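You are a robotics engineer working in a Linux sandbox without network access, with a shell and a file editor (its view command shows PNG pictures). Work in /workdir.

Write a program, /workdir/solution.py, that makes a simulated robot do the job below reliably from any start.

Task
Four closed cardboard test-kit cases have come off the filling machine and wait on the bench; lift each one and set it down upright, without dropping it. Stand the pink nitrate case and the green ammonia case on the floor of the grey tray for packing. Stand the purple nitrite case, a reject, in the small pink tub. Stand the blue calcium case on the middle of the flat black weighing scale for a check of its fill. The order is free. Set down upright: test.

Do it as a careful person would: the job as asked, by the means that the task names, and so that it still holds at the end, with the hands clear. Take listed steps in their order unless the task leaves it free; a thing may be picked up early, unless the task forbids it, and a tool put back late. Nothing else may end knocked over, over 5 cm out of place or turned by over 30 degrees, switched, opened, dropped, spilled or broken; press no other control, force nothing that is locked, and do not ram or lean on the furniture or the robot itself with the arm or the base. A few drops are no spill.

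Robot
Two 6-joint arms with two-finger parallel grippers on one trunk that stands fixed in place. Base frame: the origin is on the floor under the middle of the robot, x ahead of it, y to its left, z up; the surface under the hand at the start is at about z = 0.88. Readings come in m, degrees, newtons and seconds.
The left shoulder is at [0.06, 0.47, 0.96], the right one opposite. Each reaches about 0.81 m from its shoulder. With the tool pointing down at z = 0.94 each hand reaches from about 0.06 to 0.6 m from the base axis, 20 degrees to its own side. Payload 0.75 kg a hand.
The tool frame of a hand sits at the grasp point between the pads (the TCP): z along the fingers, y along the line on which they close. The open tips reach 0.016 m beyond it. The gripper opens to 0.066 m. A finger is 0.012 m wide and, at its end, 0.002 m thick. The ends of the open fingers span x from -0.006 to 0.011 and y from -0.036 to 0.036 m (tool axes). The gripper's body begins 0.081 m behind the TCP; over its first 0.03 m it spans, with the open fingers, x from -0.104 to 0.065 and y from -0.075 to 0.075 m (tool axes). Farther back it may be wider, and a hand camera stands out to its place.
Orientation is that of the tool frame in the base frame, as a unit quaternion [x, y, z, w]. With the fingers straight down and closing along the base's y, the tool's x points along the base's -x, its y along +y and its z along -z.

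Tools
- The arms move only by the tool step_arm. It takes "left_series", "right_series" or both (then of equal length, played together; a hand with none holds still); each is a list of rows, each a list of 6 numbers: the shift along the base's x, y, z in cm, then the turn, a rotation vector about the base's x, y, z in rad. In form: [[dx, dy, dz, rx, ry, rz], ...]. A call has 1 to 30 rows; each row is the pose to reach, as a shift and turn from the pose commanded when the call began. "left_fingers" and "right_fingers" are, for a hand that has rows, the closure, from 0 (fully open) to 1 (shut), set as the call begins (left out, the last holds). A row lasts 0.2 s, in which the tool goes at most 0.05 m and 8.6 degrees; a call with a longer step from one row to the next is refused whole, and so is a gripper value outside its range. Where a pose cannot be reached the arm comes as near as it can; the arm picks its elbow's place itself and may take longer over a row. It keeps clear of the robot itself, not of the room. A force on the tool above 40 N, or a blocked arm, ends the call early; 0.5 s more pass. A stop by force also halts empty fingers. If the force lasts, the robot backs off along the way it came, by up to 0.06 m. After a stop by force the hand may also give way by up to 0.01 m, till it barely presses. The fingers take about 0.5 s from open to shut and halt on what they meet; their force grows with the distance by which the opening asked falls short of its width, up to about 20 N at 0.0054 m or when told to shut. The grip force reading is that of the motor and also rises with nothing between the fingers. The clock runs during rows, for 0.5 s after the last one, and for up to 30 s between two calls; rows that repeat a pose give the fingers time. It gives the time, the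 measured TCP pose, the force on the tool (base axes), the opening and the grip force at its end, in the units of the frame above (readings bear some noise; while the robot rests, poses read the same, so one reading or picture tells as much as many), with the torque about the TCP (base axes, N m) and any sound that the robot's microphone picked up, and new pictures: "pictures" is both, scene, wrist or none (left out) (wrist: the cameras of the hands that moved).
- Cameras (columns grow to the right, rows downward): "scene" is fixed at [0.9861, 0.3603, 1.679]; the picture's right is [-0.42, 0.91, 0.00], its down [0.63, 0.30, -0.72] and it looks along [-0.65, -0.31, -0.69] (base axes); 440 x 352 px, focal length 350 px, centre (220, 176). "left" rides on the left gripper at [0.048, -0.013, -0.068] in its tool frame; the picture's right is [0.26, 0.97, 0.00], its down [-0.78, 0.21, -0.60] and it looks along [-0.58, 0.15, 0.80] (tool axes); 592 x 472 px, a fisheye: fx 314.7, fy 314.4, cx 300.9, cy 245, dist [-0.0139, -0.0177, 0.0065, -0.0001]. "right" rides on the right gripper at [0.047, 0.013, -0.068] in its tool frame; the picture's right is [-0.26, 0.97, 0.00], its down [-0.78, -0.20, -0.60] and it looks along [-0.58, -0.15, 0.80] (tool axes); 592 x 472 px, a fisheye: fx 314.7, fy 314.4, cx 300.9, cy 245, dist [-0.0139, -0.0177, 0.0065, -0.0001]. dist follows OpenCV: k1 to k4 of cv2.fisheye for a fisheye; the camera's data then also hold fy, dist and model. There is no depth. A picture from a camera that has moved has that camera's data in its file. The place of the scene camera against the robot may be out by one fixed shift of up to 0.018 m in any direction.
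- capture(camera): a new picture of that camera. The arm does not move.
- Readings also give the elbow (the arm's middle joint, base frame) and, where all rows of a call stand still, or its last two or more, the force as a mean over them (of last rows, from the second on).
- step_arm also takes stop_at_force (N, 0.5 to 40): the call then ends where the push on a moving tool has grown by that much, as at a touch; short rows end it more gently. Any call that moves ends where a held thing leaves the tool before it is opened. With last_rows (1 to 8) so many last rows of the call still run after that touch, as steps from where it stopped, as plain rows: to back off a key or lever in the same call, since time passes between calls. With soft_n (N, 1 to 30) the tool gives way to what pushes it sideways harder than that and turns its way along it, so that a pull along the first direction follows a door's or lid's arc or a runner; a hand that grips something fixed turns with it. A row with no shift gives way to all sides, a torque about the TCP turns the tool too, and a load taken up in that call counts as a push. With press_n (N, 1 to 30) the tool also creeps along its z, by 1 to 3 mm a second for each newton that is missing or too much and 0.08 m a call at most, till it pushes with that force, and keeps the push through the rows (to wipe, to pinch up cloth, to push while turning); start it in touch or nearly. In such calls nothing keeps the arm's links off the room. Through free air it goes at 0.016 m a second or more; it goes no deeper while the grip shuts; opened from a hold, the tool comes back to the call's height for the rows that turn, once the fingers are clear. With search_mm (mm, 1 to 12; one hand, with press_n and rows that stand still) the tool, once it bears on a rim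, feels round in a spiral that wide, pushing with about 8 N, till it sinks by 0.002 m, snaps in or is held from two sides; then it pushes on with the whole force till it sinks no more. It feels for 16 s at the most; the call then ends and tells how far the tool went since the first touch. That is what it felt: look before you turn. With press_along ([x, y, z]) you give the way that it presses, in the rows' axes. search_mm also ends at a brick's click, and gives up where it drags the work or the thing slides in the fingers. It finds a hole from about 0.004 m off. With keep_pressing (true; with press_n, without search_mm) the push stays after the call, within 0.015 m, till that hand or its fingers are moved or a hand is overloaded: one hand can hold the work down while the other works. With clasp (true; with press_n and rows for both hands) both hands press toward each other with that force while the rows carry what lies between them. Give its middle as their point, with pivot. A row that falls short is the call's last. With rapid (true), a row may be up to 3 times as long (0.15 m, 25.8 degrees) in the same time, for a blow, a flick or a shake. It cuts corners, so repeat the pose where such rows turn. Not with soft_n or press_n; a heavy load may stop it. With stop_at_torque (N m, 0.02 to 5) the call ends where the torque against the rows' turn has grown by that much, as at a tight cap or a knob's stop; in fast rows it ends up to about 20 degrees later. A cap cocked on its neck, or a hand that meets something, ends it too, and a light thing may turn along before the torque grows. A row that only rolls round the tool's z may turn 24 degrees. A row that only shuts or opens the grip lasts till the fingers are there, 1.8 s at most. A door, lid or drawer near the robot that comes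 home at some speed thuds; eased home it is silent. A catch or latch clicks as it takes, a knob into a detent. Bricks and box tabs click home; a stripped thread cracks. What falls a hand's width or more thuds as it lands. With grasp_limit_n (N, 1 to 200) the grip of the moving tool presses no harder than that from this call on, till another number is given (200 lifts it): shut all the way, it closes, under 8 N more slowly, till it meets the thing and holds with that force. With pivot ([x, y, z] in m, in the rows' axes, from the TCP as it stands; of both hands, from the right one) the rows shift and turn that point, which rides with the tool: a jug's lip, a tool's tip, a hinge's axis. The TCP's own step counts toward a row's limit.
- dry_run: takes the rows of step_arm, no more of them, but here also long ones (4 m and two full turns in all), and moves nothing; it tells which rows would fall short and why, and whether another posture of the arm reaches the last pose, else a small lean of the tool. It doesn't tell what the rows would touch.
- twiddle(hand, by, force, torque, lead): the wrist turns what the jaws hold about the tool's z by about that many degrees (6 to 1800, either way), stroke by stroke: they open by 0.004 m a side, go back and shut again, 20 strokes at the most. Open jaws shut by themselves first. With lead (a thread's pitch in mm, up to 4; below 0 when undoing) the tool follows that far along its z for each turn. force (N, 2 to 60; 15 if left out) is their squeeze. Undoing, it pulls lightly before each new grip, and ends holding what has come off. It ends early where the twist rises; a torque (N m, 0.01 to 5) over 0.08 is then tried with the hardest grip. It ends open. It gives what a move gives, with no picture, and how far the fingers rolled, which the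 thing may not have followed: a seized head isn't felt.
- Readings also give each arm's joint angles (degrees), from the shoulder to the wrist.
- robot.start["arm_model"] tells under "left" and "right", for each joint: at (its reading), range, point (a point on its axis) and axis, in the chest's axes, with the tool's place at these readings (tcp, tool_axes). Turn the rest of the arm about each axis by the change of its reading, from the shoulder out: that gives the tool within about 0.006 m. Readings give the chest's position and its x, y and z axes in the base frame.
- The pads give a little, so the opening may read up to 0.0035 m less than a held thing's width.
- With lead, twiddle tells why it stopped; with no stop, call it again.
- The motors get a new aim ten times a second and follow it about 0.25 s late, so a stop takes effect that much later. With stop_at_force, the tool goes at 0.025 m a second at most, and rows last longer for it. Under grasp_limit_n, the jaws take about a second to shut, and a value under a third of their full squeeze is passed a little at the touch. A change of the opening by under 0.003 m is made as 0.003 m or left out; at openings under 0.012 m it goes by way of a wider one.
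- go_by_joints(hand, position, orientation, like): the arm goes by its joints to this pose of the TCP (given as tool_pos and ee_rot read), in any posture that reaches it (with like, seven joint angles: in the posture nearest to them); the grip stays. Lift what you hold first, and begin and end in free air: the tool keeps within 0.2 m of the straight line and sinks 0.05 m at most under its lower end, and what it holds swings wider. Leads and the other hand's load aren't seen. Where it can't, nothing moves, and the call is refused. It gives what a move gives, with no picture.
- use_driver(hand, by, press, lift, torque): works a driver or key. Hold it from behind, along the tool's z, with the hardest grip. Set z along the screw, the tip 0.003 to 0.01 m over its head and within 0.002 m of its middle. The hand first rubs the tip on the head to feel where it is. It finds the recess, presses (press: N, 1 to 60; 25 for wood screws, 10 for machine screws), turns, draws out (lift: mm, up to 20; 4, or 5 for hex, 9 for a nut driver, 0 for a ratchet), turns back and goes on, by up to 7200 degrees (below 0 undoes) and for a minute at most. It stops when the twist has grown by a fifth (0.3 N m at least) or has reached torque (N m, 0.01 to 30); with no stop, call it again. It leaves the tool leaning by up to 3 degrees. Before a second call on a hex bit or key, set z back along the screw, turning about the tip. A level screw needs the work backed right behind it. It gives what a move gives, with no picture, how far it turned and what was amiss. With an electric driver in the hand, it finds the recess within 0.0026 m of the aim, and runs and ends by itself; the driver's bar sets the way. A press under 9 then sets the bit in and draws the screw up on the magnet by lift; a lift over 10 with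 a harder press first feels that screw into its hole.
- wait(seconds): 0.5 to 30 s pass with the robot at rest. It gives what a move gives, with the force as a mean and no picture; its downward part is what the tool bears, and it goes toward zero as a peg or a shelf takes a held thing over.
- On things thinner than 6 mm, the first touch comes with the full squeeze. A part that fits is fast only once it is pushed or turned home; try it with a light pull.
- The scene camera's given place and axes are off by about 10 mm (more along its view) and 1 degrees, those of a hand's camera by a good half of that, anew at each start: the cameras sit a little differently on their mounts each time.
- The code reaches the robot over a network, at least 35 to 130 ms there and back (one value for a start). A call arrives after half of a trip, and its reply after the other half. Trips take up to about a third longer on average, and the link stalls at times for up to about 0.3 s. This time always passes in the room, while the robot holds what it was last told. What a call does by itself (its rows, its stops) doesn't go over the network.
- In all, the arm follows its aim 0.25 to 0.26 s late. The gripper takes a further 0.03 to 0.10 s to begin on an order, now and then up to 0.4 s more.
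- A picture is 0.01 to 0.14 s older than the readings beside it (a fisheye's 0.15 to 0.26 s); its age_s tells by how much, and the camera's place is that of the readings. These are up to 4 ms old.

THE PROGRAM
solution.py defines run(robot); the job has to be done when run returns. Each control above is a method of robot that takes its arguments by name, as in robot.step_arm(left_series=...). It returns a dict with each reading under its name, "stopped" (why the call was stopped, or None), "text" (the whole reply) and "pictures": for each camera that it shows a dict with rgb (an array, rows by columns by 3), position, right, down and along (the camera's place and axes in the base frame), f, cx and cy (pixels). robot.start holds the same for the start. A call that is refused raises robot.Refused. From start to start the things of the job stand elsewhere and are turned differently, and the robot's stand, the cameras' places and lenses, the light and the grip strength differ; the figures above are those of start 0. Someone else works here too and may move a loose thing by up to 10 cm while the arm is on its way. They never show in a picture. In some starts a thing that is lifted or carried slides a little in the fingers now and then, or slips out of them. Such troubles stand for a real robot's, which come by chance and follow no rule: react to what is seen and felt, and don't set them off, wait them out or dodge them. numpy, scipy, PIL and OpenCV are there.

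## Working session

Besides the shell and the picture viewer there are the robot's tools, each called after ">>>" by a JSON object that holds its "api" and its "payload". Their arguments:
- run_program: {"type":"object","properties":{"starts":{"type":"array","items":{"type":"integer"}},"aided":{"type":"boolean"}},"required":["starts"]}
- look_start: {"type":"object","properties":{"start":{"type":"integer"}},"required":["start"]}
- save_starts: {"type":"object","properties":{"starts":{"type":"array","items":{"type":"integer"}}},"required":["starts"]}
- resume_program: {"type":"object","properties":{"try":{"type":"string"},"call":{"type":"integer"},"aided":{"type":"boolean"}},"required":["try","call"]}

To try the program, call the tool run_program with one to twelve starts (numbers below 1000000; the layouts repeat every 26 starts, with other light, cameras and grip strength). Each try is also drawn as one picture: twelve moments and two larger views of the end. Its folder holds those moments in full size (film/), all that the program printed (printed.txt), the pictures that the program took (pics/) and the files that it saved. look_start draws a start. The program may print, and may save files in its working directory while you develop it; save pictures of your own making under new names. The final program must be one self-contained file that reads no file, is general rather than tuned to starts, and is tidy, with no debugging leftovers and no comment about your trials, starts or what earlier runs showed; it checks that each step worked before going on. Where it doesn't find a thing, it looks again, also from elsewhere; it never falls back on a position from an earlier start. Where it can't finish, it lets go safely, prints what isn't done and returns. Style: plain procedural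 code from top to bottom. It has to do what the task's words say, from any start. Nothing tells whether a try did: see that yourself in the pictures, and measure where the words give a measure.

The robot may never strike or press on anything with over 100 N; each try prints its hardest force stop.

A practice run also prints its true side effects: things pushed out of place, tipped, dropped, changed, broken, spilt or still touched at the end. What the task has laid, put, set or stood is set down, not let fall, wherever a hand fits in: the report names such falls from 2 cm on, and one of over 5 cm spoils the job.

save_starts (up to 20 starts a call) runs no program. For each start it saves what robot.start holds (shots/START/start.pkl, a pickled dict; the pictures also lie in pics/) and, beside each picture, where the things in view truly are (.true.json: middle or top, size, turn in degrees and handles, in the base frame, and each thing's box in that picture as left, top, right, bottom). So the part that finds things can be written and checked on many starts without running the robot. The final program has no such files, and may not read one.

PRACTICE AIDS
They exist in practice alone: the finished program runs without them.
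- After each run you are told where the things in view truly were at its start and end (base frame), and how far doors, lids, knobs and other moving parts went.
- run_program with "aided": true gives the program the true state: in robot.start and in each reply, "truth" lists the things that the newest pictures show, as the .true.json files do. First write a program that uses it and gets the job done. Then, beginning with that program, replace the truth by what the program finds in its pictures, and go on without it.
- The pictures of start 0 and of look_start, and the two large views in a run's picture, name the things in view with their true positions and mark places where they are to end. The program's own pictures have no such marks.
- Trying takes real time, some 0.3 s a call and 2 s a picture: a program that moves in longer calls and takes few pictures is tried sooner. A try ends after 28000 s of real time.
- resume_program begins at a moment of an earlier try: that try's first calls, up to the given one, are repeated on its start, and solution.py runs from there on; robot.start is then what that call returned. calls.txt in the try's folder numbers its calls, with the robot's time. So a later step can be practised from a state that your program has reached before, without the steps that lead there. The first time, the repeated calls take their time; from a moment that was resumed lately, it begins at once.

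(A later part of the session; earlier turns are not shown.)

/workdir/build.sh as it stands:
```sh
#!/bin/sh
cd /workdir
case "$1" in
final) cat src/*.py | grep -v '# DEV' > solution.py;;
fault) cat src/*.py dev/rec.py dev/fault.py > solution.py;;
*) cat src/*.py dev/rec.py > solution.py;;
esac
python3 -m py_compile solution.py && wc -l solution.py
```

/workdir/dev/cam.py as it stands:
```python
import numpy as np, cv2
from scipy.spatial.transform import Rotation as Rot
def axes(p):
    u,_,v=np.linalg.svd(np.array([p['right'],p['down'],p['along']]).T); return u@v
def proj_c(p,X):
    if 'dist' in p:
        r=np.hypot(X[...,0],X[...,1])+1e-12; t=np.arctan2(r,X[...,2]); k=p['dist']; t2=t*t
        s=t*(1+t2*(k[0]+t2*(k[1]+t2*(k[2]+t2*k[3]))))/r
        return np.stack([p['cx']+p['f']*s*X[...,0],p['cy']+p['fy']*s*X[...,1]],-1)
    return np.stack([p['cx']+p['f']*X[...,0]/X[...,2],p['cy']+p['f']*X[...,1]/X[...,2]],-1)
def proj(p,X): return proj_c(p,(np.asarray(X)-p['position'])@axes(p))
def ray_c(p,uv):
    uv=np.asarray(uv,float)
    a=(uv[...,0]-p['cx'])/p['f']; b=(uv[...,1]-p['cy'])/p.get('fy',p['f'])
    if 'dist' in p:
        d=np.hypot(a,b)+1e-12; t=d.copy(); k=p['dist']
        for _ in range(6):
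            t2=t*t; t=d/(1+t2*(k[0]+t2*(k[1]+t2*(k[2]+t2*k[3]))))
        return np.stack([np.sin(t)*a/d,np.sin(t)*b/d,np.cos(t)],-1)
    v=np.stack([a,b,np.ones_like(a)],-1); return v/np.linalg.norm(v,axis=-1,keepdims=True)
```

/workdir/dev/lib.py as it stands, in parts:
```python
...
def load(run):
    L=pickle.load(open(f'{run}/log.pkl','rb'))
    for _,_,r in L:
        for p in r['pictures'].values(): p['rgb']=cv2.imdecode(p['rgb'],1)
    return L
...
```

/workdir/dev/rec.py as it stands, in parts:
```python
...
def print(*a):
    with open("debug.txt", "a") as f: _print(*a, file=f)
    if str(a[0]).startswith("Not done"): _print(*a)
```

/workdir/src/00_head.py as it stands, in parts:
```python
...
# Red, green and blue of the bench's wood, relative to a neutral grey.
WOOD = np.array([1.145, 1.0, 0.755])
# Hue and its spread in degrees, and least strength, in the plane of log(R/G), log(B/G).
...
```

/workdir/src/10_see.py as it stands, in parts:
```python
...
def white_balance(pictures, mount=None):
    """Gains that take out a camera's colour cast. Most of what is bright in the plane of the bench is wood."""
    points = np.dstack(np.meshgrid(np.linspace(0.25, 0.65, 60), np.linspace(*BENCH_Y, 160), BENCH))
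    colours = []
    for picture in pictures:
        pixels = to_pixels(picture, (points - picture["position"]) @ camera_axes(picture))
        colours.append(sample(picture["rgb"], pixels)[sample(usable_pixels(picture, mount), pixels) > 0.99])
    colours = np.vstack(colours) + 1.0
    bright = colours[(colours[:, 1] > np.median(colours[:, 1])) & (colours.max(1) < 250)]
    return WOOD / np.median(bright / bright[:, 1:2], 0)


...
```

```bash
cd /workdir && cat src/20_arm.py src/40_plan.py
```

```text
# ---------------------------------------------------------------- the arms
#
# A place of the hand is [x, y, z, heading, lean]: the middle between the pads, the
# direction in which the fingers lean away from straight down, and by how much.

PAD = np.array([0.0045, 0.0, 0.008])
TRAVEL_HEIGHT = 1.17
CARRY_HEIGHT = 1.13


def make_arm(side, start):
    model = start["arm_model"][side]
    joints = np.array(model["point"])
    arm = SimpleNamespace(side=side, sign=1 if side == "left" else -1, shoulder=joints[1] + start["chest position"],
                          upper=length(joints[3] - joints[1]), fore=length(joints[5] - joints[3]),
                          hand=length(model["tcp"] - joints[5]), offsets=np.zeros(9), sightings=[])
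    read_arm(arm, start)
    picture = start["pictures"][side]
    arm.mount = SimpleNamespace(pos=(picture["position"] - arm.pos) @ arm.rot, rot=arm.rot.T @ camera_axes(picture))
    return arm


def read_arm(arm, reply):
    arm.pos = np.array(reply[arm.side + "_tool_pos"], float)
    arm.rot = Rotation.from_quat(reply[arm.side + "_ee_rot"]).as_matrix()
    arm.width = reply[arm.side + "_width"]
    arm.force = np.array(reply[arm.side + "_wrist_force"], float)


def holding(arm):
    return abs(arm.width - CASE_SIZE[1]) < 0.006


def posture(arm, pos, rot):
    """The elbow-up posture for tool poses: joint places and axes, and the margin left to the arm's limits."""
    tool = rot[..., 2]
    wrist = pos - arm.hand * tool
    span = wrist - arm.shoulder
    stretch, out = length(span), length(span[..., :2])
    ahead = span * [1, 1, 0] / out[..., None]
    raised = np.arctan2(span[..., 2], out) + np.arccos(np.clip(
        (arm.upper ** 2 + stretch ** 2 - arm.fore ** 2) / (2 * arm.upper * stretch), -1, 1))
    elbow = arm.shoulder + arm.upper * (np.cos(raised)[..., None] * ahead + np.sin(raised)[..., None] * UP)
    forearm = (wrist - elbow) / length(wrist - elbow)[..., None]
    across = np.cross(UP, ahead)
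    hinge = np.cross(forearm, tool)
    hinge /= length(hinge)[..., None] + 1e-9
    bend, twist, roll = (np.arccos(np.clip((u * v).sum(-1), -1, 1)) / DEG
                         for u, v in ((forearm, tool), (hinge, across), (hinge, rot[..., 1])))
    margin = np.minimum.reduce([arm.upper + arm.fore - 0.004 - stretch, out - 0.07, stretch - 0.16,
                                (raised / DEG - 11) / 300, (bend - 14) / 1000, (122 - bend) / 1000,
                                (140 - twist) / 1000, (155 - roll) / 1000])
    axes = np.stack([np.broadcast_to(UP, tool.shape), across, across, forearm, hinge, tool], -1)
    return SimpleNamespace(elbow=elbow, wrist=wrist, axes=axes, margin=margin)


def leverage(arm, pos, rot):
    """How the hand shifts and turns against its reading for offsets of the six joints and of the shoulder's place."""
    pose = posture(arm, pos, rot)
    joints = (arm.shoulder, arm.shoulder, pose.elbow, pose.wrist, pose.wrist, pose.wrist)
    levers = np.stack([pos - joint for joint in joints], -1)
    matrix = np.zeros(pos.shape[:-1] + (6, 9))
    matrix[..., :3, :6] = np.cross(pose.axes, levers, axis=-2)
    matrix[..., :3, 6:] = np.eye(3)
    matrix[..., 3:, :6] = pose.axes
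    return matrix


def moved_by(error, pos, rot):
    return pos + error[..., :3], turn(error[..., 3:].reshape(-1, 3)).reshape(rot.shape) @ rot


def corrected(arm, pos, rot):
    """Where the hand truly is at this reading."""
    return moved_by(leverage(arm, pos, rot) @ arm.offsets, pos, rot)


def seen_pose(view):
    """Where a hand is by the fitted pose of its camera."""
    rot = view.rot @ view.arm.mount.rot.T
    return view.pos - rot @ view.arm.mount.pos, rot


def learn_offsets(arm, views):
    """Fit the arm's offsets to the poses that its camera's pictures have shown."""
    noise = np.repeat([0.003, 0.5 * DEG], 3)
    for view in views:
        (pos, rot), (read_pos, read_rot) = seen_pose(view), view.reading
        error = np.r_[pos - read_pos, turn_of(rot @ read_rot.T)]
        arm.sightings.append((leverage(arm, read_pos, read_rot) / noise[:, None], error / noise))
    matrices, errors = map(np.array, zip(*arm.sightings))
    prior = np.diag(1 / np.r_[np.array([1.2, 0.7, 0.7, 3, 2, 3]) * DEG, [0.004] * 3])
    weights = np.ones(len(errors))
    for _ in range(4):
        arm.offsets = np.linalg.lstsq(np.vstack([*(matrices * weights[:, None, None]), prior]),
                                      np.r_[(errors * weights[:, None]).ravel(), np.zeros(9)], rcond=None)[0]
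        weights = 1 / np.hypot(1, length(matrices @ arm.offsets - errors) / 3)


def true_pose(places):
    heading, lean = places[..., 3], places[..., 4]
    side = np.stack([-np.sin(heading), np.cos(heading), 0 * heading], -1)
    tool = np.stack([np.sin(lean) * np.cos(heading), np.sin(lean) * np.sin(heading), -np.cos(lean)], -1)
    rot = np.stack([np.cross(side, tool), side, tool], -1)
    return places[..., :3] - rot @ PAD, rot


def reading_for(arm, places):
    """What the arm reads when its hand truly is at these places."""
    true = reading = true_pose(places)
    for _ in range(2):
        reading = moved_by(-leverage(arm, *reading) @ arm.offsets, *true)
    return reading


def hand_pose(arm):
    return corrected(arm, arm.pos, arm.rot)


def place_from(pos, rot):
    heading = np.arctan2(-rot[0, 1], rot[1, 1])
    return np.r_[pos + rot @ PAD, heading, np.arctan2(rot[:2, 2] @ about_z(heading)[:2, 0], -rot[2, 2])]


def place_of(arm):
    return place_from(*hand_pose(arm))


def bearing(arm, points):
    return np.arctan2(points[..., 1] - arm.shoulder[1], points[..., 0] - arm.shoulder[0])


def ease(arm, places):
    return posture(arm, *reading_for(arm, places)).margin


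def raised_to(arm, places, height, lowest):
    """The places at that height, or as near under it as the arm reaches, down to lowest."""
    tries = np.repeat(places[..., None, :], 16, -2)
    tries[..., 2] = np.linspace(np.maximum(height, lowest), lowest, 16, axis=-1)
    fits = ease(arm, tries) > 0.003
    fits[..., -1] = True
    return np.take_along_axis(tries, fits.argmax(-1)[..., None, None], -2)[..., 0, :]


def route(arm, start, end, height):
    """Places from start up to that height, round the shoulder, and down to end."""
    ends = np.array([start, end])
    angle = bearing(arm, ends)
    polar = np.c_[length(ends[:, :2] - arm.shoulder[:2]), angle, ends[:, 2], wrap(ends[:, 3] - angle), ends[:, 4]]
    radius, angle, z, swing, lean = np.linspace(polar[0], polar[1], 14).T
    over = np.c_[arm.shoulder[0] + radius * np.cos(angle), arm.shoulder[1] + radius * np.sin(angle), z, angle + swing, lean]
    over = raised_to(arm, over, np.maximum(z, height), np.minimum(z, ends[:, 2].min()))
    over[[0, -1], 2] = np.maximum(over[[0, -1], 2], ends[:, 2])
    ends[:, 3] = over[[0, -1], 3]
    return np.vstack([np.linspace(ends[0], over[0], 5)[:-1], over, np.linspace(over[-1], ends[1], 5)[1:]])


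def timed(arm, path, speed):
    """Places a row apart along a path, from its start, setting off and ending gently; speed is in metres a row."""
    path = np.array(path)
    path[:, 3] = np.unwrap(path[:, 3])
    places = np.vstack([*np.linspace(path[:-1], path[1:], 6, endpoint=False, axis=1), path[-1]])
    steps, elbow = np.diff(places, axis=0), np.diff(posture(arm, *reading_for(arm, places)).elbow, axis=0)
    cost = np.maximum.reduce([length(steps[:, :3]), 0.4 * length(steps[:, 3:]), 1.5 * length(elbow)])
    cost = np.r_[0, np.cumsum(cost + 1e-9)] / speed
    count = int(np.ceil(cost[-1] + 2))
    pace = np.minimum(np.minimum(np.arange(count) + 1, count - np.arange(count)) / 3, 1)
    marks = np.r_[0, np.cumsum(pace)] / pace.sum() * cost[-1]
    return np.stack([np.interp(marks, cost, column) for column in places.T], -1)


def step(cell, **orders):
    try:
        reply = cell.robot.step_arm(**orders)
    except cell.robot.Refused as refusal:
        return {"stopped": f"refused: {refusal}"}
    for arm in cell.arms:
        read_arm(arm, reply)
    return reply


def follow(cell, paths, speed=0.03):
    """Move hands along paths of places, given as pairs of arm and path. False if that didn't get to the end.

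    The joints' friction can read as a force that stops a call, so the move is taken up again a few times.
    """
    timings = [timed(arm, path, speed) for arm, path in paths]
    total = max(map(len, timings)) - 1
    timings = [places[np.minimum(np.arange(total + 1), len(places) - 1)] for places in timings]
    loaded = [arm for arm, _ in paths if holding(arm)]
    first = stops = 0
    while first < total:
        count = min(29, total - first)
        orders = {}
        for (arm, _), places in zip(paths, timings):
            pos, rot = reading_for(arm, places[first:first + count + 1])
            rows = np.c_[100 * (pos - arm.pos), turn_of(rot @ arm.rot.T)]
            rows = rows[1:] - rows[0] * ramp(np.arange(1, count + 1), min(count, 6), 0)[:, None]
            orders[arm.side + "_series"] = within_limits(np.vstack([rows, rows[-1]]))
        reply = step(cell, **orders)
        if reply["stopped"] or any("out of reach" in key for key in reply):
            print("   cut", reply["stopped"], [key for key in reply if "out of reach" in key], first, total)  # DEV
            stops += 1
            count = 1 + sum(length(places[first:first + count + 1, :3] - place_of(arm)[:3])
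                            for (arm, _), places in zip(paths, timings)).argmin()
        if stops > 4 or not all(map(holding, loaded)):
            return False
        first += count
    return True


def within_limits(rows):
    """The rows, held back wherever one would step farther than a row may."""
    kept = [np.zeros(6)]
    for row in rows:
        shift, twist = row[:3] - kept[-1][:3], turn_of(turn(row[3:]) @ turn(kept[-1][3:]).T)
        share = 1 / max(1, length(shift) / 4.5, length(twist) / (8 * DEG))
        kept.append(np.r_[kept[-1][:3] + share * shift, turn_of(turn(share * twist) @ turn(kept[-1][3:]))])
    return np.array(kept[1:]).tolist()


def nudge(cell, arm, shift, twist=(0.0, 0.0, 0.0)):
    """A short, slow move by a shift and a turn."""
    count = min(int(max(length(shift) / 0.008, length(twist) / (3 * DEG))) + 1, 29)
    rows = np.outer(np.minimum(np.arange(1, count + 2) / count, 1), np.r_[100 * shift, twist])
    step(cell, **{arm.side + "_series": within_limits(rows)})


def settle(cell, arm, place, within=0.002):
    """Make up for the soft joints' lag till the hand is at the place or is blocked; gives the distance that is left."""
    pos, rot = reading_for(arm, place)
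    loaded = holding(arm)
    for _ in range(3):
        shift, twist = pos - arm.pos, turn_of(rot @ arm.rot.T)
        if length(shift) < within and length(twist) < within / 0.1 or loaded and not holding(arm):
            break
        nudge(cell, arm, shift, twist)
        if length(pos - arm.pos) > 0.02:
            break
    return length(pos - arm.pos)


def set_fingers(cell, arm, closure):
    step(cell, **{arm.side + "_series": [[0.0] * 6] * 4, arm.side + "_fingers": closure})


def go(cell, arm, place, height=TRAVEL_HEIGHT, speed=0.03):
    return follow(cell, [(arm, route(arm, place_of(arm), place, height))], speed)


# ---------------------------------------------------------------- choosing grips and spots
#
# A grip is [lean, depth, shift]: the hand's lean against the case, and how far the pads
# sit under its top and ahead of its middle. A spot is [x, y, z, heading] of a case's foot.

# Balls (x, y, z, radius in the tool frame) that cover a finger, from its inner face, and the hand.
FINGER_BALLS = np.array([[0.005, 0.0, 0.012, 0.005], [0.004, 0.001, 0.0, 0.008],
                         [-0.004, 0.007, -0.02, 0.009], [0.010, 0.007, -0.02, 0.009],
                         [-0.007, 0.012, -0.033, 0.010], [0.016, 0.012, -0.033, 0.010],
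                         [-0.011, 0.016, -0.046, 0.012], [0.021, 0.016, -0.046, 0.012],
                         [-0.015, 0.022, -0.062, 0.014], [0.018, 0.022, -0.062, 0.014]])
HAND_BALLS = np.array([[x, y, -0.086, 0.019] for x in (-0.013, 0.013) for y in np.linspace(-0.06, 0.06, 5)]
                      + [[0.052, y, -0.08, 0.02] for y in (-0.01, 0.01)]
                      + [[x, 0.0, -0.125, 0.035] for x in (-0.085, -0.05, 0.0)] + [[0.0, 0.0, -0.16, 0.038]])
# A strong lean with the pads ahead of the middle would put the camera against the case.
GRIPS = np.array([[lean * DEG, depth, shift] for lean in range(0, 75, 5) for depth in (0.014, 0.02, 0.028)
                  for shift in (-0.022, 0.0, 0.022) if shift <= 0 or lean <= 30])
# The highest cost of a move that is planned, and of one that is carried on with a case in the hand.
WORKABLE, BEARABLE = 25, 300


def obstacles_for(cell, name):
    """All other things; the drill's head stands for the whole drill."""
    drill = cell.things["drill"]
    whole = SimpleNamespace(name="drill", pos=drill.pos * [1, 1, 0] + BENCH * UP, rot=drill.rot, shape=DRILL_BOUNDS)
    return [whole] + [thing for thing in cell.things.values() if thing.name not in (name, "drill")]


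def hand_room(arm, places, obstacles, width=OPEN_WIDTH):
    """The least distance of hand and forearm from the obstacles."""
    pos, rot = true_pose(places)
    pose = posture(arm, pos, rot)
    finger = FINGER_BALLS + [0, width / 2, 0, 0]
    balls = np.vstack([finger, finger * [1, -1, 1, 1], HAND_BALLS])
    centres = np.concatenate([pos[..., None, :] + balls[:, :3] @ np.swapaxes(rot, -1, -2),
                              np.linspace(pose.wrist, pose.elbow, 5, axis=-2)], -2)
    radii = np.r_[balls[:, 3], np.full(5, 0.04)]
    return np.min([(distance_to(thing, centres) - radii).min(-1) for thing in obstacles], 0)


def case_room(spots, obstacles):
    """The least distance from the obstacles of a case that stands at these spots."""
    rim = rim_of(SHAPES[CASES[0]])
    x, y = np.linspace(rim, np.roll(rim, -1, 0), 4, endpoint=False).reshape(-1, 2).T
    c, s = np.cos(spots[..., 3:]), np.sin(spots[..., 3:])
    points = spots[..., None, :3] + np.stack([c * x - s * y, s * x + c * y, 0 * c * x], -1)
    return np.min([distance_to(thing, points).min(-1) for thing in obstacles], 0)


def place_at(spots, grips):
    """The hand's places for a case that stands at these spots and is held with these grips."""
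    x, y, z, heading = np.moveaxis(spots, -1, 0)
    lean, depth, shift = np.moveaxis(grips, -1, 0)
    return np.stack(np.broadcast_arrays(x + shift * np.cos(heading), y + shift * np.sin(heading),
                                        z + CASE_SIZE[2] - depth, heading, lean), -1)


def drawn_back(places, rise=0.065):
    """Places from which the open hand comes in along its fingers, or goes out to."""
    back = rise * np.tan(np.clip(places[..., 4], 0, 45 * DEG))
    heading = places[..., 3]
    return places + np.stack(np.broadcast_arrays(-back * np.cos(heading), -back * np.sin(heading), rise, 0, 0), -1)


def strain(room, comfort):
    """A cost that is one where there is just that much room, and grows without bound as the room runs out."""
    return (comfort / np.maximum(room, 1e-6)) ** 2


def visit_costs(cell, arm, name, grips, spots):
    """For each grip and spot, how hard it is to come and go with the open hand, and to lift the case clear."""
    places, obstacles = place_at(spots, grips[:, None]), obstacles_for(cell, name)
    out, up = drawn_back(places), places.copy()
    up[..., 2] += np.where(spots[:, 2] > FLOORS["tray"], 0.02, 0.11)
    costs = 0.5 * strain(np.minimum.reduce([ease(arm, places), ease(arm, out), ease(arm, up) + 0.004]), 0.008)
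    able = costs < BEARABLE
    costs[able] += strain(np.minimum(hand_room(arm, places[able], obstacles),
                                     hand_room(arm, (2 * places + out)[able] / 3, obstacles)), 0.014)
    return costs


def pick_costs(cell, arm, name, spots):
    """For each grip and spot, the cost of taking the case from there. Leans that have failed with it cost more."""
    lean, depth, shift = GRIPS.T
    own = ((lean - 20 * DEG) / (45 * DEG)) ** 2 + ((0.028 - depth) / 0.012) ** 2 + (shift / 0.025) ** 2
    own += sum(np.abs(lean - failed) < 8 * DEG for failed in cell.failed[name])
    return own[:, None] + visit_costs(cell, arm, name, GRIPS, spots)


def put_costs(cell, arm, name, grips, spots):
    """For each grip and spot, the cost of standing the case there."""
    others = [thing for thing in obstacles_for(cell, name) if thing.name != "scale" or spots[0, 2] < FLOORS["scale"]]
    costs = np.tile(strain(case_room(spots, others), 0.02), (len(grips), 1))
    costs[:, np.abs(wrap(spots[:, 3] - bearing(arm, spots))) > 115 * DEG] = np.inf
    useful = costs[0] < BEARABLE
    costs[:, useful] += visit_costs(cell, arm, name, grips, spots[useful])
    return costs


def middle_of(goal):
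    """The middle of a container, or of the scale's pan, which ends short of the display on the far side."""
    ahead = goal.rot[:2, 0] * np.sign(goal.rot[0, 0])
    return goal.pos[:2] - (PAN_OFFSET * ahead if goal.name == "scale" else 0)


def spots_at(goal):
    """Spots where a case may stand at a goal, at headings all round. In the tray it keeps to one half."""
    offsets = [(u, v) for u in (-0.075, -0.06, 0.06, 0.075) for v in (-0.02, 0, 0.02)] if goal.name == "tray" else [(0, 0)]
    points = middle_of(goal) + np.array(offsets) @ goal.rot[:2, :2].T
    return np.array([[*point, FLOORS[goal.name], yaw_of(goal) + angle * DEG]
                     for point in points for angle in range(0, 360, 10)])


def spare_spots(cell):
    """Spots where a case can wait: where cases stood at first, and in the tray, which both arms reach."""
    homes = [[*home, angle * DEG] for home in cell.homes if floor_at(cell, home) == BENCH for angle in range(0, 360, 10)]
    return np.array([*homes, *spots_at(cell.things["tray"])])


def plan_move(cell, arm, name, spots, onward=0.0):
    """The easiest way for this arm to take the case to one of the spots, each with the cost of going on from it."""
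    case = cell.things[name]
    starts = np.array([[*case.pos, yaw_of(case) + flip] for flip in (0, np.pi)])
    picks = pick_costs(cell, arm, name, starts)
    able = picks.min(1) <= max(WORKABLE, np.sort(picks.min(1))[0])
    puts = put_costs(cell, arm, name, GRIPS[able], spots) + onward
    costs = picks[able].min(1) + puts.min(1)
    best = costs.argmin()
    return SimpleNamespace(name=name, arm=arm, cost=costs[best], grip=GRIPS[able][best], spare=np.ndim(onward) > 0,
                           start=starts[picks[able][best].argmin()], end=spots[puts[best].argmin()])


def onward_costs(cell, name, spots):
    """For each spot, the cost of taking the case from there to its goal, by either arm and from either end."""
    ends = spots_at(cell.things[GOALS[name]])
    costs = []
    for arm in cell.arms:
        puts = put_costs(cell, arm, name, GRIPS, ends).min(1)[:, None]
        costs += [(pick_costs(cell, arm, name, spots + [0, 0, 0, flip]) + puts).min(0) for flip in (0, np.pi)]
    return np.min(costs, 0)


def in_place(cell, name):
    case, goal = cell.things[name], cell.things[GOALS[name]]
    if cell.lost & {name, goal.name}:
        return False
    if goal.name == "scale":
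        return length(case.pos[:2] - middle_of(goal)) < 0.02
    return beside(goal, case.pos)[0] < -0.02


def next_plan(cell):
    """The easiest move of a case to its goal or, if there is none, to a spot for a better grip. None if neither.

    The calcium case goes early, as the far way to the scale leads over the tray.
    """
    waiting = [name for name in CASES if not cell.lost & {name, GOALS[name]} and not in_place(cell, name)]
    plans = [plan_move(cell, arm, name, spots_at(cell.things[GOALS[name]])) for name in waiting for arm in cell.arms]
    if not any(plan.cost < WORKABLE for plan in plans):
        spots = spare_spots(cell)
        plans = [plan_move(cell, arm, name, spots, onward)
                 for name in waiting for onward in [onward_costs(cell, name, spots)] for arm in cell.arms]
    workable = [plan for plan in plans if plan.cost < WORKABLE]
    return min(workable, key=lambda plan: plan.cost - 2 * (plan.name == "calcium"), default=None)


def choose_spot(cell, plan):
    """Suit the plan's end to the grip and the bench as they now are; a spare spot has to do if the goal won't."""
    plan.spare = plan.spare or GOALS[plan.name] in cell.lost
    spots = spare_spots(cell) if plan.spare else spots_at(cell.things[GOALS[plan.name]])
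    costs = put_costs(cell, plan.arm, plan.name, plan.grip[None], spots)[0]
    costs += np.minimum(length(spots[:, :2] - plan.end[:2]) / 0.03, 3) ** 2
    costs += (wrap(spots[:, 3] - plan.end[3]) / (30 * DEG)) ** 2
    print("   spot", plan.spare, round(costs.min(), 1), spots[costs.argmin()])  # DEV
    if costs.min() < BEARABLE:
        plan.end = spots[costs.argmin()]
    elif plan.spare:
        plan.end = plan.start
    else:
        plan.spare, plan.end = True, plan.start
        choose_spot(cell, plan)
```

```bash
cd /workdir && ls dev dev/tmp runs | head -150; cat dev/v1.py; cat dev/s2.py; cat dev/s3.py; cat dev/x3.py; cat dev/rec.py; cat dev/fault.py
```

```text
dev:
base.py
c1.py
c2.py
c3.py
c4.py
calls.py
cam.py
d1.py
downs.py
e1.py
e2.py
e3.py
f1.py
fault.py
final_012.py
final_015.py
fingerfit.py
g1.py
g2.py
g3.py
l1.py
l10.py
l2.py
l3.py
l4.py
l5.py
l6.py
l7.py
l8.py
l9.py
lib.py
p1.py
p2.py
p3.py
p4.py
p5.py
q1.py
rec.py
s1.py
s2.py
s3.py
s4.py
show.py
sum.py
t1.py
t2.py
t3.py
t4.py
t5.py
tmp
v1.py
w1.py
w2.py
w3.py
w4.py
w5.py
x1.py
x2.py
x3.py
z1.py

dev/tmp:
expo.pkl
f1.png
same.pkl
surveys.pkl
v1.png

runs:
003_start0
004_start14
004_start17
004_start20
004_start31
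004_start35
004_start4
004_start6
004_start8
005_start0
005_start1
005_start2
006_start2
006_start3
006_start4
006_start5
006_start7
006_start9
007_start110
007_start111
007_start112
007_start113
007_start114
007_start115
007_start116
007_start117
007_start118
007_start119
007_start120
007_start121
008_start122
008_start123
008_start124
008_start125
008_start126
008_start127
008_start128
008_start129
008_start130
008_start131
008_start132
008_start134
010_start135
010_start136
010_start137
010_start138
010_start139
010_start140
011_start141
011_start142
011_start143
011_start144
011_start145
011_start146
012_start147
012_start148
012_start149
012_start150
012_start151
012_start152
012_start153
012_start154
012_start155
012_start156
012_start157
012_start158
013_start147
013_start148
013_start151
014_start160
014_start164
014_start169
014_start173
014_start174
014_start177
014_start181
014_start199
015_start213
015_start214
015_start215
from l1 import *
import lib; lib.print=lambda *a:None
def survey_data(run):
    L=loadt(run); st=L[0][2]; p=st['pictures']['scene']
    cell=SimpleNamespace(arms=[make_arm(s,st) for s in('left','right')],scene=SimpleNamespace(pos=p['position'],rot=camera_axes(p),doubt=(0.015,DEG),gains=white_balance([p])),things={},lost=set(),vouched=set())
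    shots=[shot_of(a,st['pictures'][a.side]) for a in cell.arms]
    for n,kw,r in L[1:]:
        if n=='capture': scene=r['pictures']['scene']; break
        if n=='step_arm':
            for a in cell.arms: read_arm(a,r)
            shots+=[shot_of(a,r['pictures'][a.side]) for a in cell.arms if a.side in r['pictures']]
    for a in cell.arms:
        own=[s.picture for s in shots if s.arm is a]; a.nominal=a.mount
        a.mount,a.gains=fit_mount(own,a.mount),white_balance(own,a.mount)
    return cell,scene,shots
if __name__=='__main__':
    cell,scene,shots=survey_data(sys.argv[1])
    for a in cell.arms: print(a.side,a.gains,1000*(a.mount.pos-a.nominal.pos),turn_of(a.mount.rot@a.nominal.rot.T)/DEG)
    print(cell.scene.gains)
    T=list(true_things(start_of(sys.argv[1])%26).values()); ims=[]
    for v in [hand_view(shots[i]) for i in (3,5,7,11,2,4)]:
        m=v.maps; a=cv2.resize(overlay(v,T),(474,378))
        b=cv2.resize(np.uint8(255*np.clip(np.dstack([m['calcium']+m['tray']*.5,m['wood']*.5+m['tray']*.5,m['nitrate']+m['tray']*.5]),0,1)*v.usable[...,None]),(474,378))
        ims.append(np.vstack([a,b]))
    cv2.imwrite('dev/tmp/v1.png',np.vstack([np.hstack(ims[:3]),np.hstack(ims[3:])]))
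from lib import *
import lib
from multiprocessing import Pool
cv2.setNumThreads(1)
S={}
for f in sorted(glob.glob('tmp/surveys*.pkl')): S.update(pickle.load(open(f,'rb')))
LOG=[]
lib.print=lambda *a:LOG.append(a)
def prep(run):
    cell,scene,shots=pickle.loads(pickle.dumps(S[run]))
    cell.scene.gains=white_balance([scene])
    for a in cell.arms: a.gains=white_balance([s.picture for s in shots if s.arm is a],a.mount)
    return cell,scene,shots
def one(run):
    LOG.clear(); cell,scene,shots=prep(run); t0=time.time()
    map_bench(cell,scene_view(cell,scene),shots); T=true_things(start_of(run))
    names=[*FLOORS,*CASES]
    e=np.array([cell.things[n].pos[:2]-T[n].pos[:2] for n in names]); ey=np.array([wrap(yaw_of(cell.things[n])-yaw_of(T[n]),np.pi)/DEG for n in names])
    P=np.array([T[n].pos[:2] for n in names]); P=P-P.mean(0); A=np.zeros((7,2,3)); A[:,0,0]=A[:,1,1]=1; A[:,0,2]=-P[:,1]; A[:,1,2]=P[:,0]
    c=least_squares(lambda c:(A@c-e).ravel(),np.zeros(3),loss='cauchy',f_scale=0.002).x
    sup=[l[4]/max(l[5],1) for l in LOG if l[0]=='   found'][-7:]
    return run,1000*length(e-A@c),ey,sup,1000*c[:2],cell.lost,time.time()-t0
if __name__=='__main__':
    runs=[r for r in S if len(sys.argv)<2 or r.split('start')[-1] in sys.argv[1:]]
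    R=Pool(2).map(one,runs)
    for run,e,ey,sup,c,lost,dt in R:
        if e.max()>4.5 or np.abs(ey).max()>2.5 or min(sup)<0.58 or lost or len(sys.argv)>1: print(run[-4:],e.round(),ey.round(),np.round(sup,2),c.round(),lost)
    print('mean err',np.mean([r[1] for r in R],0).round(1),'yaw',np.mean([np.abs(r[2]) for r in R],0).round(1),'sup',np.mean([r[3] for r in R],0).round(2),'min',np.min([r[3] for r in R],0).round(2),'t',np.mean([r[6] for r in R]).round(1))
from s2 import *
def two(run):
    LOG.clear(); cell,scene,shots=prep(run)
    map_bench(cell,scene_view(cell,scene),shots); things=[t for n,t in cell.things.items() if n!='drill']
    views=[hand_view(s) for s in shots[2:]]
    for v in views: fit_view(v,things,[cell.things['drill']])
    views=[pinned(v) for v in views+[cell.scene]]; rng=np.random.default_rng(start_of(run)); out=[]
    for t in things:
        a=rng.uniform(0,6.3); d=rng.uniform(.03,.1)
        cell.things[t.name]=make_thing(t.name,t.pos[0]+d*np.cos(a),t.pos[1]+d*np.sin(a),yaw_of(t)+rng.uniform(-.5,.5)); cell.lost={t.name}
        t0=time.time(); find_again(cell,views,t.name); n=cell.things[t.name]
        out.append((t.name,1000*length(n.pos-t.pos),wrap(yaw_of(n)-yaw_of(t),np.pi)/DEG,bool(cell.lost),LOG[-1][4]/max(LOG[-1][5],1),time.time()-t0)); cell.things[t.name]=t; cell.lost=set()
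    return run,out
if __name__=='__main__':
    R=Pool(2).map(two,[r for r in S if len(sys.argv)<2 or r.split('start')[-1] in sys.argv[1:]])
    for run,out in R:
        for o in out:
            if o[1]>3 or abs(o[2])>2 or o[3] or o[4]<0.55: print(run[-4:],o[0],np.round(o[1:],2))
    print('time',np.mean([o[5] for _,out in R for o in out]))
from x1 import *
S=pickle.load(open('dev/tmp/surveys.pkl','rb'))
def old(c):
    b=c[(c[:,1]>np.median(c[:,1]))&(c.max(1)<250)]; return WOOD/np.median(b/b[:,1:2],0)
def new(c):
    c=c[(c.max(1)<250)&(c[:,2]<0.8*c[:,1])]
    b=c[c[:,1]>np.percentile(c[:,1],30)]; return WOOD/np.median(b/b[:,1:2],0)
D=[];E=[]
for run,(cell,scene,shots) in S.items():
    for side,ps,m in [('scene',[scene],None)]+[(a.side,[s.picture for s in shots if s.arm is a],a.mount) for a in cell.arms]:
        c=bench_colours(ps,m); o,n=old(c),new(c); D.append((run[-12:],side,o,n,np.percentile(c[:,1],75)))
        if side!='scene': E.append(new(bench_colours(ps[:1],m))/n)
d=np.array([r[3]/r[2] for r in D]); print('new/old',np.percentile(d,[2,10,50,90,98],axis=0).T)
for i in np.argsort(-np.abs(np.log(d)).max(1))[:6]: print(*D[i])
print('first picture alone / all',np.percentile(E,[0,10,50,90,100],axis=0).T)
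G={}
for s in sorted(map(int,os.listdir('shots'))):
    st=pickle.load(open(f'shots/{s}/start.pkl','rb'))
    for k in ('scene','left','right'):
        c=bench_colours([st['pictures'][k]],None if k=='scene' else nominal_mount(k)); G[s,k]=(new(c),old(c))
for k in ('scene','left','right'): print(k,np.percentile([g[0] for key,g in G.items() if key[1]==k],[0,2,50,98,100],axis=0).T[[0,2]])
for key in [(214,'right'),(2069,'left'),(2002,'scene'),(2029,'scene'),(24,'left'),(2095,'left'),(2069,'scene'),(2024,'right'),(2096,'scene')]: print(key,*G[key])
print([(k,g[0].round(2),g[1].round(2)) for k,g in G.items() if k[1]=='scene' and np.abs(np.log(g[0]/g[1])).max()>0.03])


# ---- development recorder
import pickle, time
np.set_printoptions(suppress=True, precision=3, linewidth=170)
class Recorder:
    def __init__(self, robot):
        self.robot, self.start, self.Refused, self.log = robot, robot.start, robot.Refused, [('start', {}, robot.start)]
    def __getattr__(self, name):
        def call(**kw):
            r = getattr(self.robot, name)(**kw)
            self.log.append((name, kw, {k: v for k, v in r.items()}))
            return r
        return call
_run = run
def run(robot):
    rec = Recorder(robot)
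    try:
        _run(rec)
    finally:
        for _, _, r in rec.log:
            r['pictures'] = {c: dict(p, rgb=cv2.imencode('.webp', p['rgb'], [cv2.IMWRITE_WEBP_QUALITY, 101])[1]) for c, p in r.get('pictures', {}).items()}
        pickle.dump(rec.log, open('log.pkl', 'wb'))
def note(cell, arm, tag, plan):
    cell.robot.log.append(("tag", dict(tag=tag, side=arm.side, things=pickle.loads(pickle.dumps(cell.things)), offsets=arm.offsets.copy(), mount=arm.mount, scene=cell.scene,
        arms={a.side: (a.offsets.copy(), a.mount, a.gains) for a in cell.arms}, plan=plan and dict(name=plan.name, grip=plan.grip, start=plan.start, end=plan.end)), {}))
_print = print
def print(*a):
    with open("debug.txt", "a") as f: _print(*a, file=f)
    if str(a[0]).startswith("Not done"): _print(*a)


# ---- development fault injection
F = SimpleNamespace(rng=None, todo=None, now=None, loads=0, clear=0.02)
KINDS = ["case", "case_late", "goal_carry", "goal_low", "slip_low", "slip_lift", "slide", "slide", "drill"]
def stale(cell, name):
    """Make the map as if the thing had stood elsewhere and has just been moved to where it is."""
    t = cell.things[name]
    riders = [c for c in CASES if name in FLOORS and beside(t, cell.things[c].pos)[0] < 0]
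    for _ in range(500):
        a, d = F.rng.uniform(0, 6.3), F.rng.uniform(0.02, 0.1)
        shift = np.array([d * np.cos(a), d * np.sin(a), 0])
        g = make_thing(name, *(t.pos + shift)[:2], yaw_of(t) + F.rng.uniform(-.3, .3) * (not riders), t.pos[2])
        rim = np.c_[rim_of(g.shape), np.zeros(len(rim_of(g.shape)))]
        rim = np.linspace(rim, np.roll(rim, -1, 0), 5).reshape(-1, 3) @ g.rot.T + g.pos
        if rim[:, 0].min() > 0.22 and (name != "scale" or shift[0] < 0.01) and all(beside(o, rim)[0].min() > 0.015 for o in obstacles_for(cell, name) if o.name not in riders):
            break
    else:
        print("  FAULT none for", name); return
    for n, new in [(name, g)] + [(c, make_thing(c, *(cell.things[c].pos + shift)[:2], yaw_of(cell.things[c]), cell.things[c].pos[2])) for c in riders]:
        old = cell.things[n]
        du = project(cell.scene, new.pos + 0.05 * UP) - project(cell.scene, old.pos + 0.05 * UP)
        moved = cv2.warpAffine(cell.memory, np.array([[1, 0, du[0]], [0, 1, du[1]]]), cell.memory.shape[1::-1], flags=cv2.INTER_NEAREST)
        mask = cv2.dilate(silhouette(cell.scene, new), np.ones((9, 9))) > 0
        cell.memory[silhouette(cell.scene, old) > 0] = np.sqrt(WOOD)
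        cell.memory[mask] = moved[mask]
        cell.things[n] = new
    print("  FAULT stale", name, np.round(shift, 3), "true", np.round(t.pos, 3), riders)
def drop(cell, arm):
    print("  FAULT slip at", np.round(place_of(arm), 3))
    step(cell, **{arm.side + "_series": [[0.0] * 6] * 3, arm.side + "_fingers": 0.2})
    nudge(cell, arm, F.clear * UP)
    set_fingers(cell, arm, 1.0)
_next_plan, _check_load, _take, _lower = next_plan, check_load, take, lower
def next_plan(cell):
    if F.rng is None:
        F.rng = np.random.default_rng(int(cell.robot.start["pictures"]["scene"]["rgb"].sum()))
        F.todo = dict(zip(CASES, F.rng.permutation(KINDS)))
    plan = _next_plan(cell)
    if plan is None:
        return None
    F.now, F.loads = F.todo.pop(plan.name, None), 0
    F.name = plan.name
    print("  FAULT kind", F.now)
    if F.now == "drill":
        t = cell.things["drill"]; cell.memory[cv2.dilate(silhouette(cell.scene, t), np.ones((9, 9))) > 0] = np.sqrt(WOOD)
        cell.things["drill"] = make_thing("drill", t.pos[0] + 0.03, t.pos[1] + 0.05, yaw_of(t)); print("  FAULT drill", t.pos)
    if F.now in ("case", "goal_before", "other"):
        name = {"case": plan.name, "goal_before": GOALS[plan.name]}.get(F.now) or F.rng.choice([n for n in (*CASES, *FLOORS) if n != plan.name and n != GOALS[plan.name]])
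        stale(cell, str(name))
        again = _next_plan(cell)
        plan = again or plan
    return plan
_review = review
def review(cell, views, held=None):
    ok = _review(cell, views, held)
    if ok and F.now == "case_late" and F.name:
        stale(cell, F.name); F.now = None
    return ok
def take(cell, plan):
    ok = _take(cell, plan)
    if ok and F.now == "slip_low":
        F.now = None
        drop(cell, plan.arm)
        return holding(plan.arm)
    return ok
def check_load(cell, plan):
    ok = _check_load(cell, plan)
    F.loads += 1
    arm = plan.arm
    if ok and F.now == "goal_carry" and F.loads == 1:
        stale(cell, GOALS[plan.name])
    if ok and F.now == "goal_low" and F.loads == 2:
        stale(cell, GOALS[plan.name])
    if ok and F.now == "slip_lift" and F.loads == 1:
        F.now = None
        nudge(cell, arm, 0.025 * UP)
        drop(cell, arm)
    if ok and F.now == "slide" and F.loads == 1:
        print("  FAULT slide")
        here = place_of(arm)
        settle(cell, arm, place_at(plan.start, plan.grip) + [0, 0, 0.002, 0, 0])
        set_fingers(cell, arm, 0.1)
        settle(cell, arm, place_at(plan.start, plan.grip) + [0, 0, F.rng.uniform(0.005, 0.014), 0, F.rng.uniform(-15, 15) * DEG])
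        set_fingers(cell, arm, 1.0)
        nudge(cell, arm, 0.03 * UP)
    if ok and F.now == "slip_set" and F.loads == 3:
        F.now = None
        drop(cell, arm)
    return ok
```

```bash
cd /workdir && python3 - <<'E'
p='src/10_see.py'; s=open(p).read()
old='''    colours = np.vstack(colours) + 1.0
    bright = colours[(colours[:, 1] > np.median(colours[:, 1])) & (colours.max(1) < 250)]
    return WOOD / np.median(bright / bright[:, 1:2], 0)
'''
new='''    colours = np.vstack([*colours, 128 * WOOD]) + 1.0
    warm = colours[(colours.max(1) < 250) & (colours[:, 2] < 0.8 * colours[:, 1])]
    bright = warm[warm[:, 1] >= np.percentile(warm[:, 1], 30)]
    return WOOD / np.median(bright / bright[:, 1:2], 0)
'''
assert old in s
s=s.replace(old,new).replace('''"""Gains that take out a camera's colour cast. Most of what is bright in the plane of the bench is wood."""''','''"""Gains that take out a camera's colour cast, from the wood: what is warm, bright and not overexposed on the bench."""''')
open(p,'w').write(s)
p='src/00_head.py'; s=open(p).read()
s=s.replace("WOOD = np.array([1.145, 1.0, 0.755])","WOOD = np.array([1.15, 1.0, 0.745])")
open(p,'w').write(s)
E
./build.sh; cat dev/lib.py | head -60; ls runs | tail -15; ls tmp | head -30; python3 dev/v1.py runs/016_start214
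```

```text
1407 solution.py
import sys,glob,pickle,json,time
import numpy as np
np.set_printoptions(suppress=True,precision=3,linewidth=170)
for f in sorted(glob.glob('/workdir/src/*.py')): exec(compile(open(f).read(),f,'exec'))
import show
from show import grid
NAMES={'nitrate test kit':'nitrate','ammonia test kit':'ammonia','nitrite test kit':'nitrite','calcium test kit':'calcium','grey tray':'tray','pink tub':'tub','bench scale':'scale','drill driver':'drill'}
def true_things(T):
    if isinstance(T,int): T=show.truth(T).values()
    out={}
    for o in T:
        if o['name'] in NAMES and 'centre' in o:
            n=NAMES[o['name']]
            out[n]=make_thing(n,*o['centre'][:2],(o['yaw']+(90 if n in('scale','drill') else 0))*DEG, o['centre'][2]-0.06 if n in CASES else None)
    return out
def nominal_mount(c):
    s=1 if c=='left' else -1
    return SimpleNamespace(pos=np.array([0.0475,-0.013*s,-0.068]),rot=camera_axes(dict(right=[0.256*s,0.967,0],down=[-0.776,0.205*s,-0.596],along=[-0.576,0.153*s,0.803])))
def overlay(view,things,sc=1,mask=True):
    im=view.picture['rgb'][:,:,::-1].copy()
    if mask: im[view.usable==0]//=2; im[view.usable==0,0]+=40
    im=cv2.resize(im,None,fx=sc,fy=sc,interpolation=cv2.INTER_CUBIC)
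    for t in things:
        for u in project(view,edges_of(t,view)[0]):
            if np.abs(u).max()<3000: cv2.circle(im,tuple(np.round(((u+.5)*sc-.5)*16).astype(int).tolist()),12,(0,255,255) if t.name not in CASES else (0,0,255),-1,cv2.LINE_AA,4)
    return im
def load(run):
    L=pickle.load(open(f'{run}/log.pkl','rb'))
    for _,_,r in L:
        for p in r['pictures'].values(): p['rgb']=cv2.imdecode(p['rgb'],1)
    return L
def start_of(run): return int(run.rstrip('/').split('start')[-1])
014_start199
015_start213
015_start214
015_start215
015_start217
015_start218
015_start220
015_start222
015_start223
015_start224
015_start225
015_start227
015_start228
016_start214
016_start217
a.txt
after.txt
b.txt
before.txt
grips.pkl
s1.png
sheet.png
sight.pkl
surveys.pkl
left [0.889 1.    1.069] [-1.174  3.339 -9.597] [-0.184  0.158  0.185]
right [0.925 1.    1.05 ] [ 2.309  4.185 -7.302] [-1.14   0.137 -0.081]
[0.943 1.    1.029]
```

View /workdir/dev/tmp/v1.png

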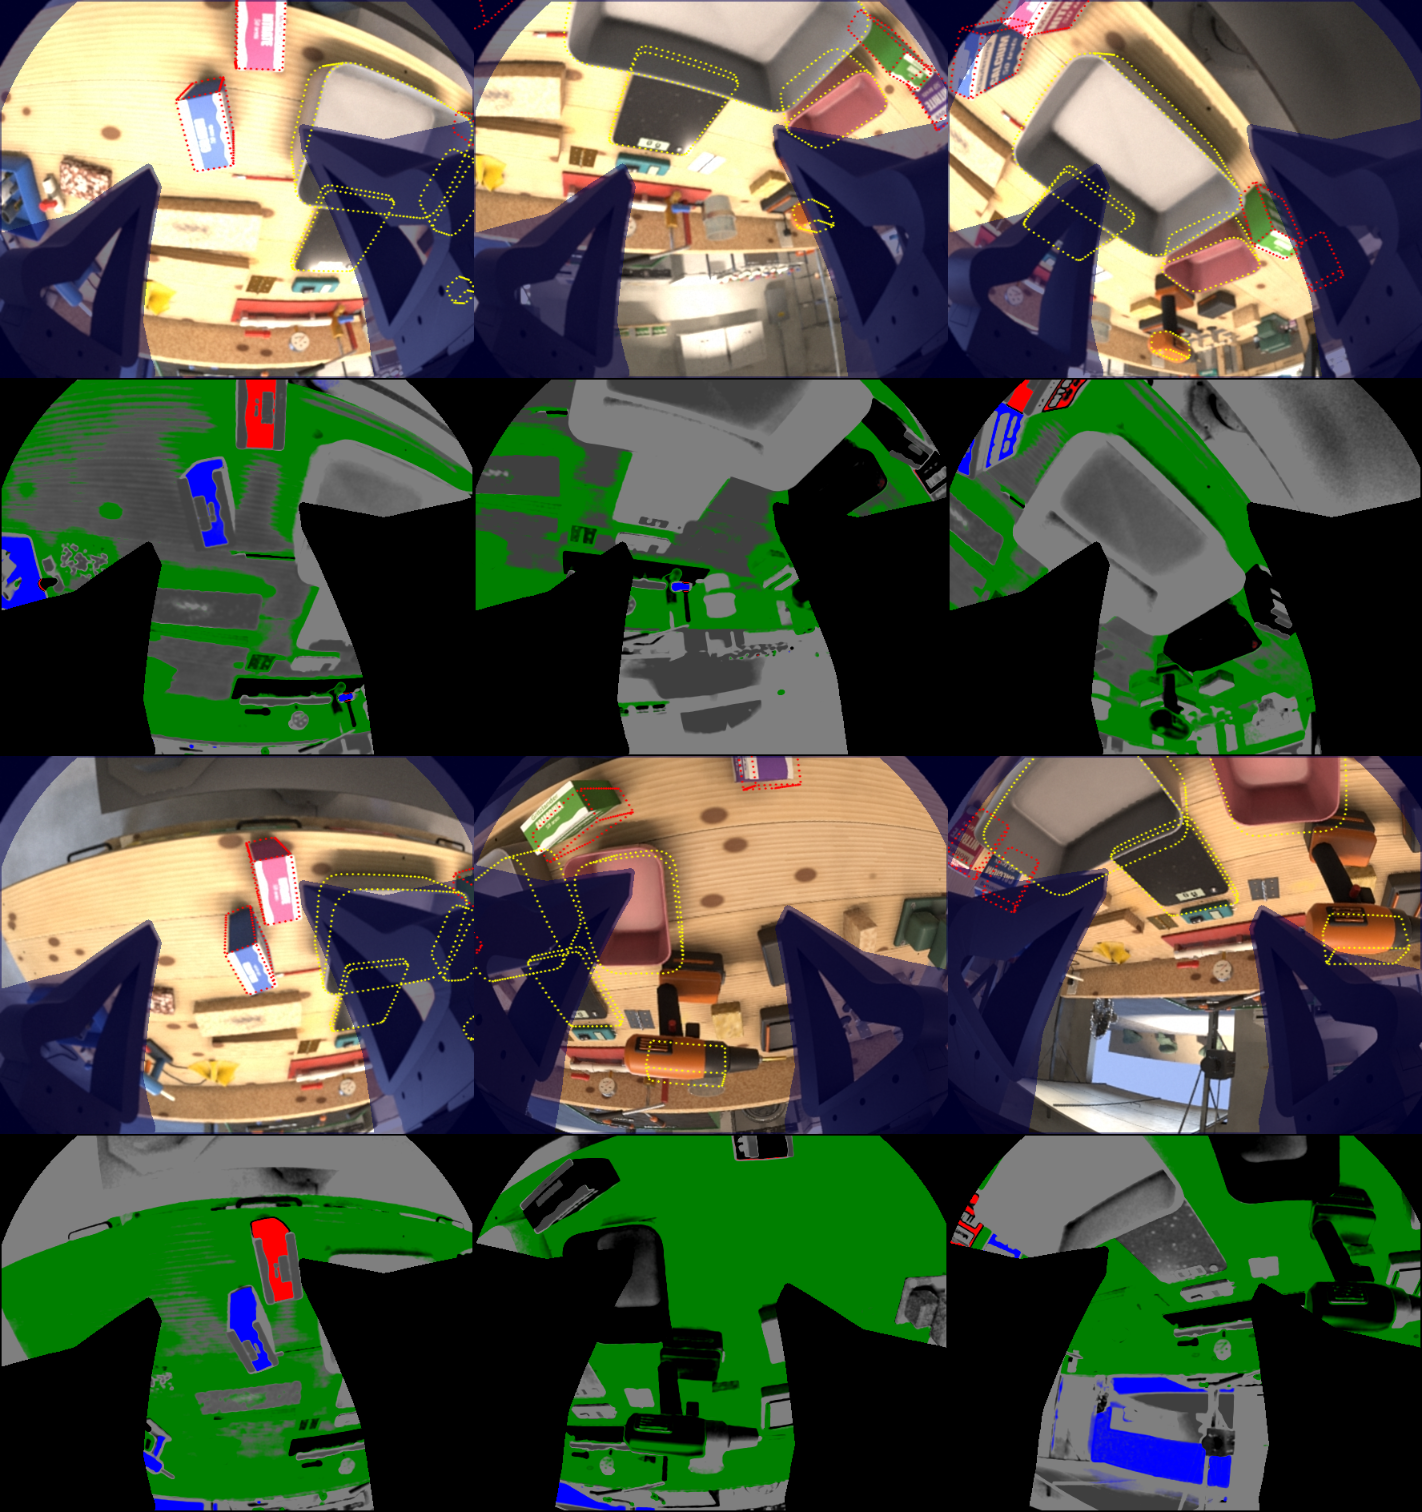

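```bash
cd /workdir && cat > dev/y1.py <<'E'
from lib import *
S=pickle.load(open('dev/tmp/surveys.pkl','rb'))
print(len(S),[r[-8:] for r in S])
run=[r for r in S if r.endswith('214')][0]
cell,scene,shots=S[run]
for i,pts in ((3,[(100,150),(150,120),(320,150),(130,280),(200,60),(60,100),(300,40),(232,130),(283,150),(350,50)]),(5,[(330,170),(130,150),(200,100)])):
    rgb=shots[i].picture['rgb']
    for u,v in pts: print(i,u,v,np.median(rgb[v-1:v+2,u-1:u+2].reshape(-1,3),0))
print(shots[3].picture['rgb'][130,215:300:3])
E
python3 dev/y1.py; python3 - <<'E'
import pickle
S=pickle.load(open('/workdir/tmp/surveys.pkl','rb')); print(len(S),[r[-8:] for r in S])
E
```

```text
37 ['start122', 'start123', 'start124', 'start125', 'start126', 'start127', 'start128', 'start129', 'start130', 'start131', 'start132', 'start134', 'start135', 'start136', 'start137', 'start138', 'start139', 'start140', 'start141', 'start142', 'start143', 'start144', 'start145', 'start146', 'start147', 'start148', 'start151', 'start160', 'start164', 'start169', 'start173', 'start174', 'start177', 'start181', 'start199', 'start214', 'start217']
3 100 150 [255. 254. 198.]
3 150 120 [254. 255. 217.]
3 320 150 [255. 255. 211.]
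3 130 280 [43. 36. 28.]
3 200 60 [255. 255. 189.]
3 60 100 [255. 255. 190.]
3 300 40 [255. 255. 255.]
3 232 130 [252. 255. 255.]
3 283 150 [249. 233. 217.]
3 350 50 [255. 255. 255.]
5 330 170 [255. 255. 201.]
5 130 150 [255. 255. 164.]
5 200 100 [72. 66. 61.]
[[254 251 187]
 [251 245 182]
 [255 255 219]
 [253 254 254]
 [255 253 255]
 [254 255 255]
 [253 255 255]
 [152 176 241]
 [152 177 254]
 [152 180 255]
 [151 178 255]
 [148 177 255]
 [151 178 255]
 [154 179 255]
 [152 178 255]
 [152 177 255]
 [153 179 255]
 [154 176 245]
 [251 255 255]
 [255 255 255]
 [255 255 255]
 [255 255 246]
 [175 151 144]
 [152 129 128]
 [214 177 143]
 [225 182 135]
 [238 192 145]
 [253 210 160]
 [255 225 170]]
24 ['start110', 'start111', 'start112', 'start113', 'start114', 'start115', 'start116', 'start117', 'start118', 'start119', 'start120', 'start121', 'start122', 'start123', 'start124', 'start125', 'start126', 'start127', 'start128', 'start129', 'start130', 'start131', 'start132', 'start134']
```

```bash
cd /workdir && sed -i "s#glob.glob('tmp/surveys\*.pkl')#glob.glob('tmp/surveys*.pkl')+glob.glob('dev/tmp/surveys*.pkl')#; s#T=true_things(start_of(run))#T=true_things(start_of(run)%26)#" dev/s2.py && grep -n "def truth" -A8 dev/show.py; nproc; time python3 dev/s2.py 214 217 122
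```

```text
17:def truth(s):
18-    T={}
19-    for c in('scene','left','right'):
20-        for o in json.load(open(f'shots/{s%26}/pics/000_{c}.true.json'))['things']:
21-            if 'size' in o and 'centre' in o: T[o['name']]=o
22-            if o['name']=='bench scale pan' : T['bench scale']={'name':'bench scale','centre':[o['top'][0]+0.018,o['top'][1],0.889],'size':[.17,.22,.018],'yaw':90.}
23-    return T
24-def draw(im,p,pts,col=(0,255,255),sc=1):
25-    uv=(proj(p,pts)+0.5)*sc-0.5
2
t122 [0. 2. 2. 1. 1. 3. 2.] [-0.  0.  0. -1.  0.  0. -2.] [0.75 0.84 0.73 0.83 0.87 0.81 0.8 ] [ 1. -3.] set()
t214 [0. 1. 5. 2. 1. 2. 3.] [ 0.  1. -0. -1.  0.  1. -5.] [0.71 0.76 0.69 0.73 0.8  0.75 0.61] [-1.  2.] set()
t217 [1. 2. 6. 1. 1. 2. 2.] [ 0. -1. -0.  0.  1.  0.  0.] [0.72 0.8  0.75 0.88 0.83 0.83 0.83] [ 3. -1.] set()
mean err [0.4 1.6 4.3 1.3 0.8 2.7 2.4] yaw [0.2 0.4 0.3 0.6 0.3 0.6 2.1] sup [0.73 0.8  0.72 0.81 0.83 0.8  0.75] min [0.71 0.76 0.69 0.73 0.8  0.75 0.61] t 12.3
real	0m25.:00s
user	0m36.245s
sys	0m1.240s
```

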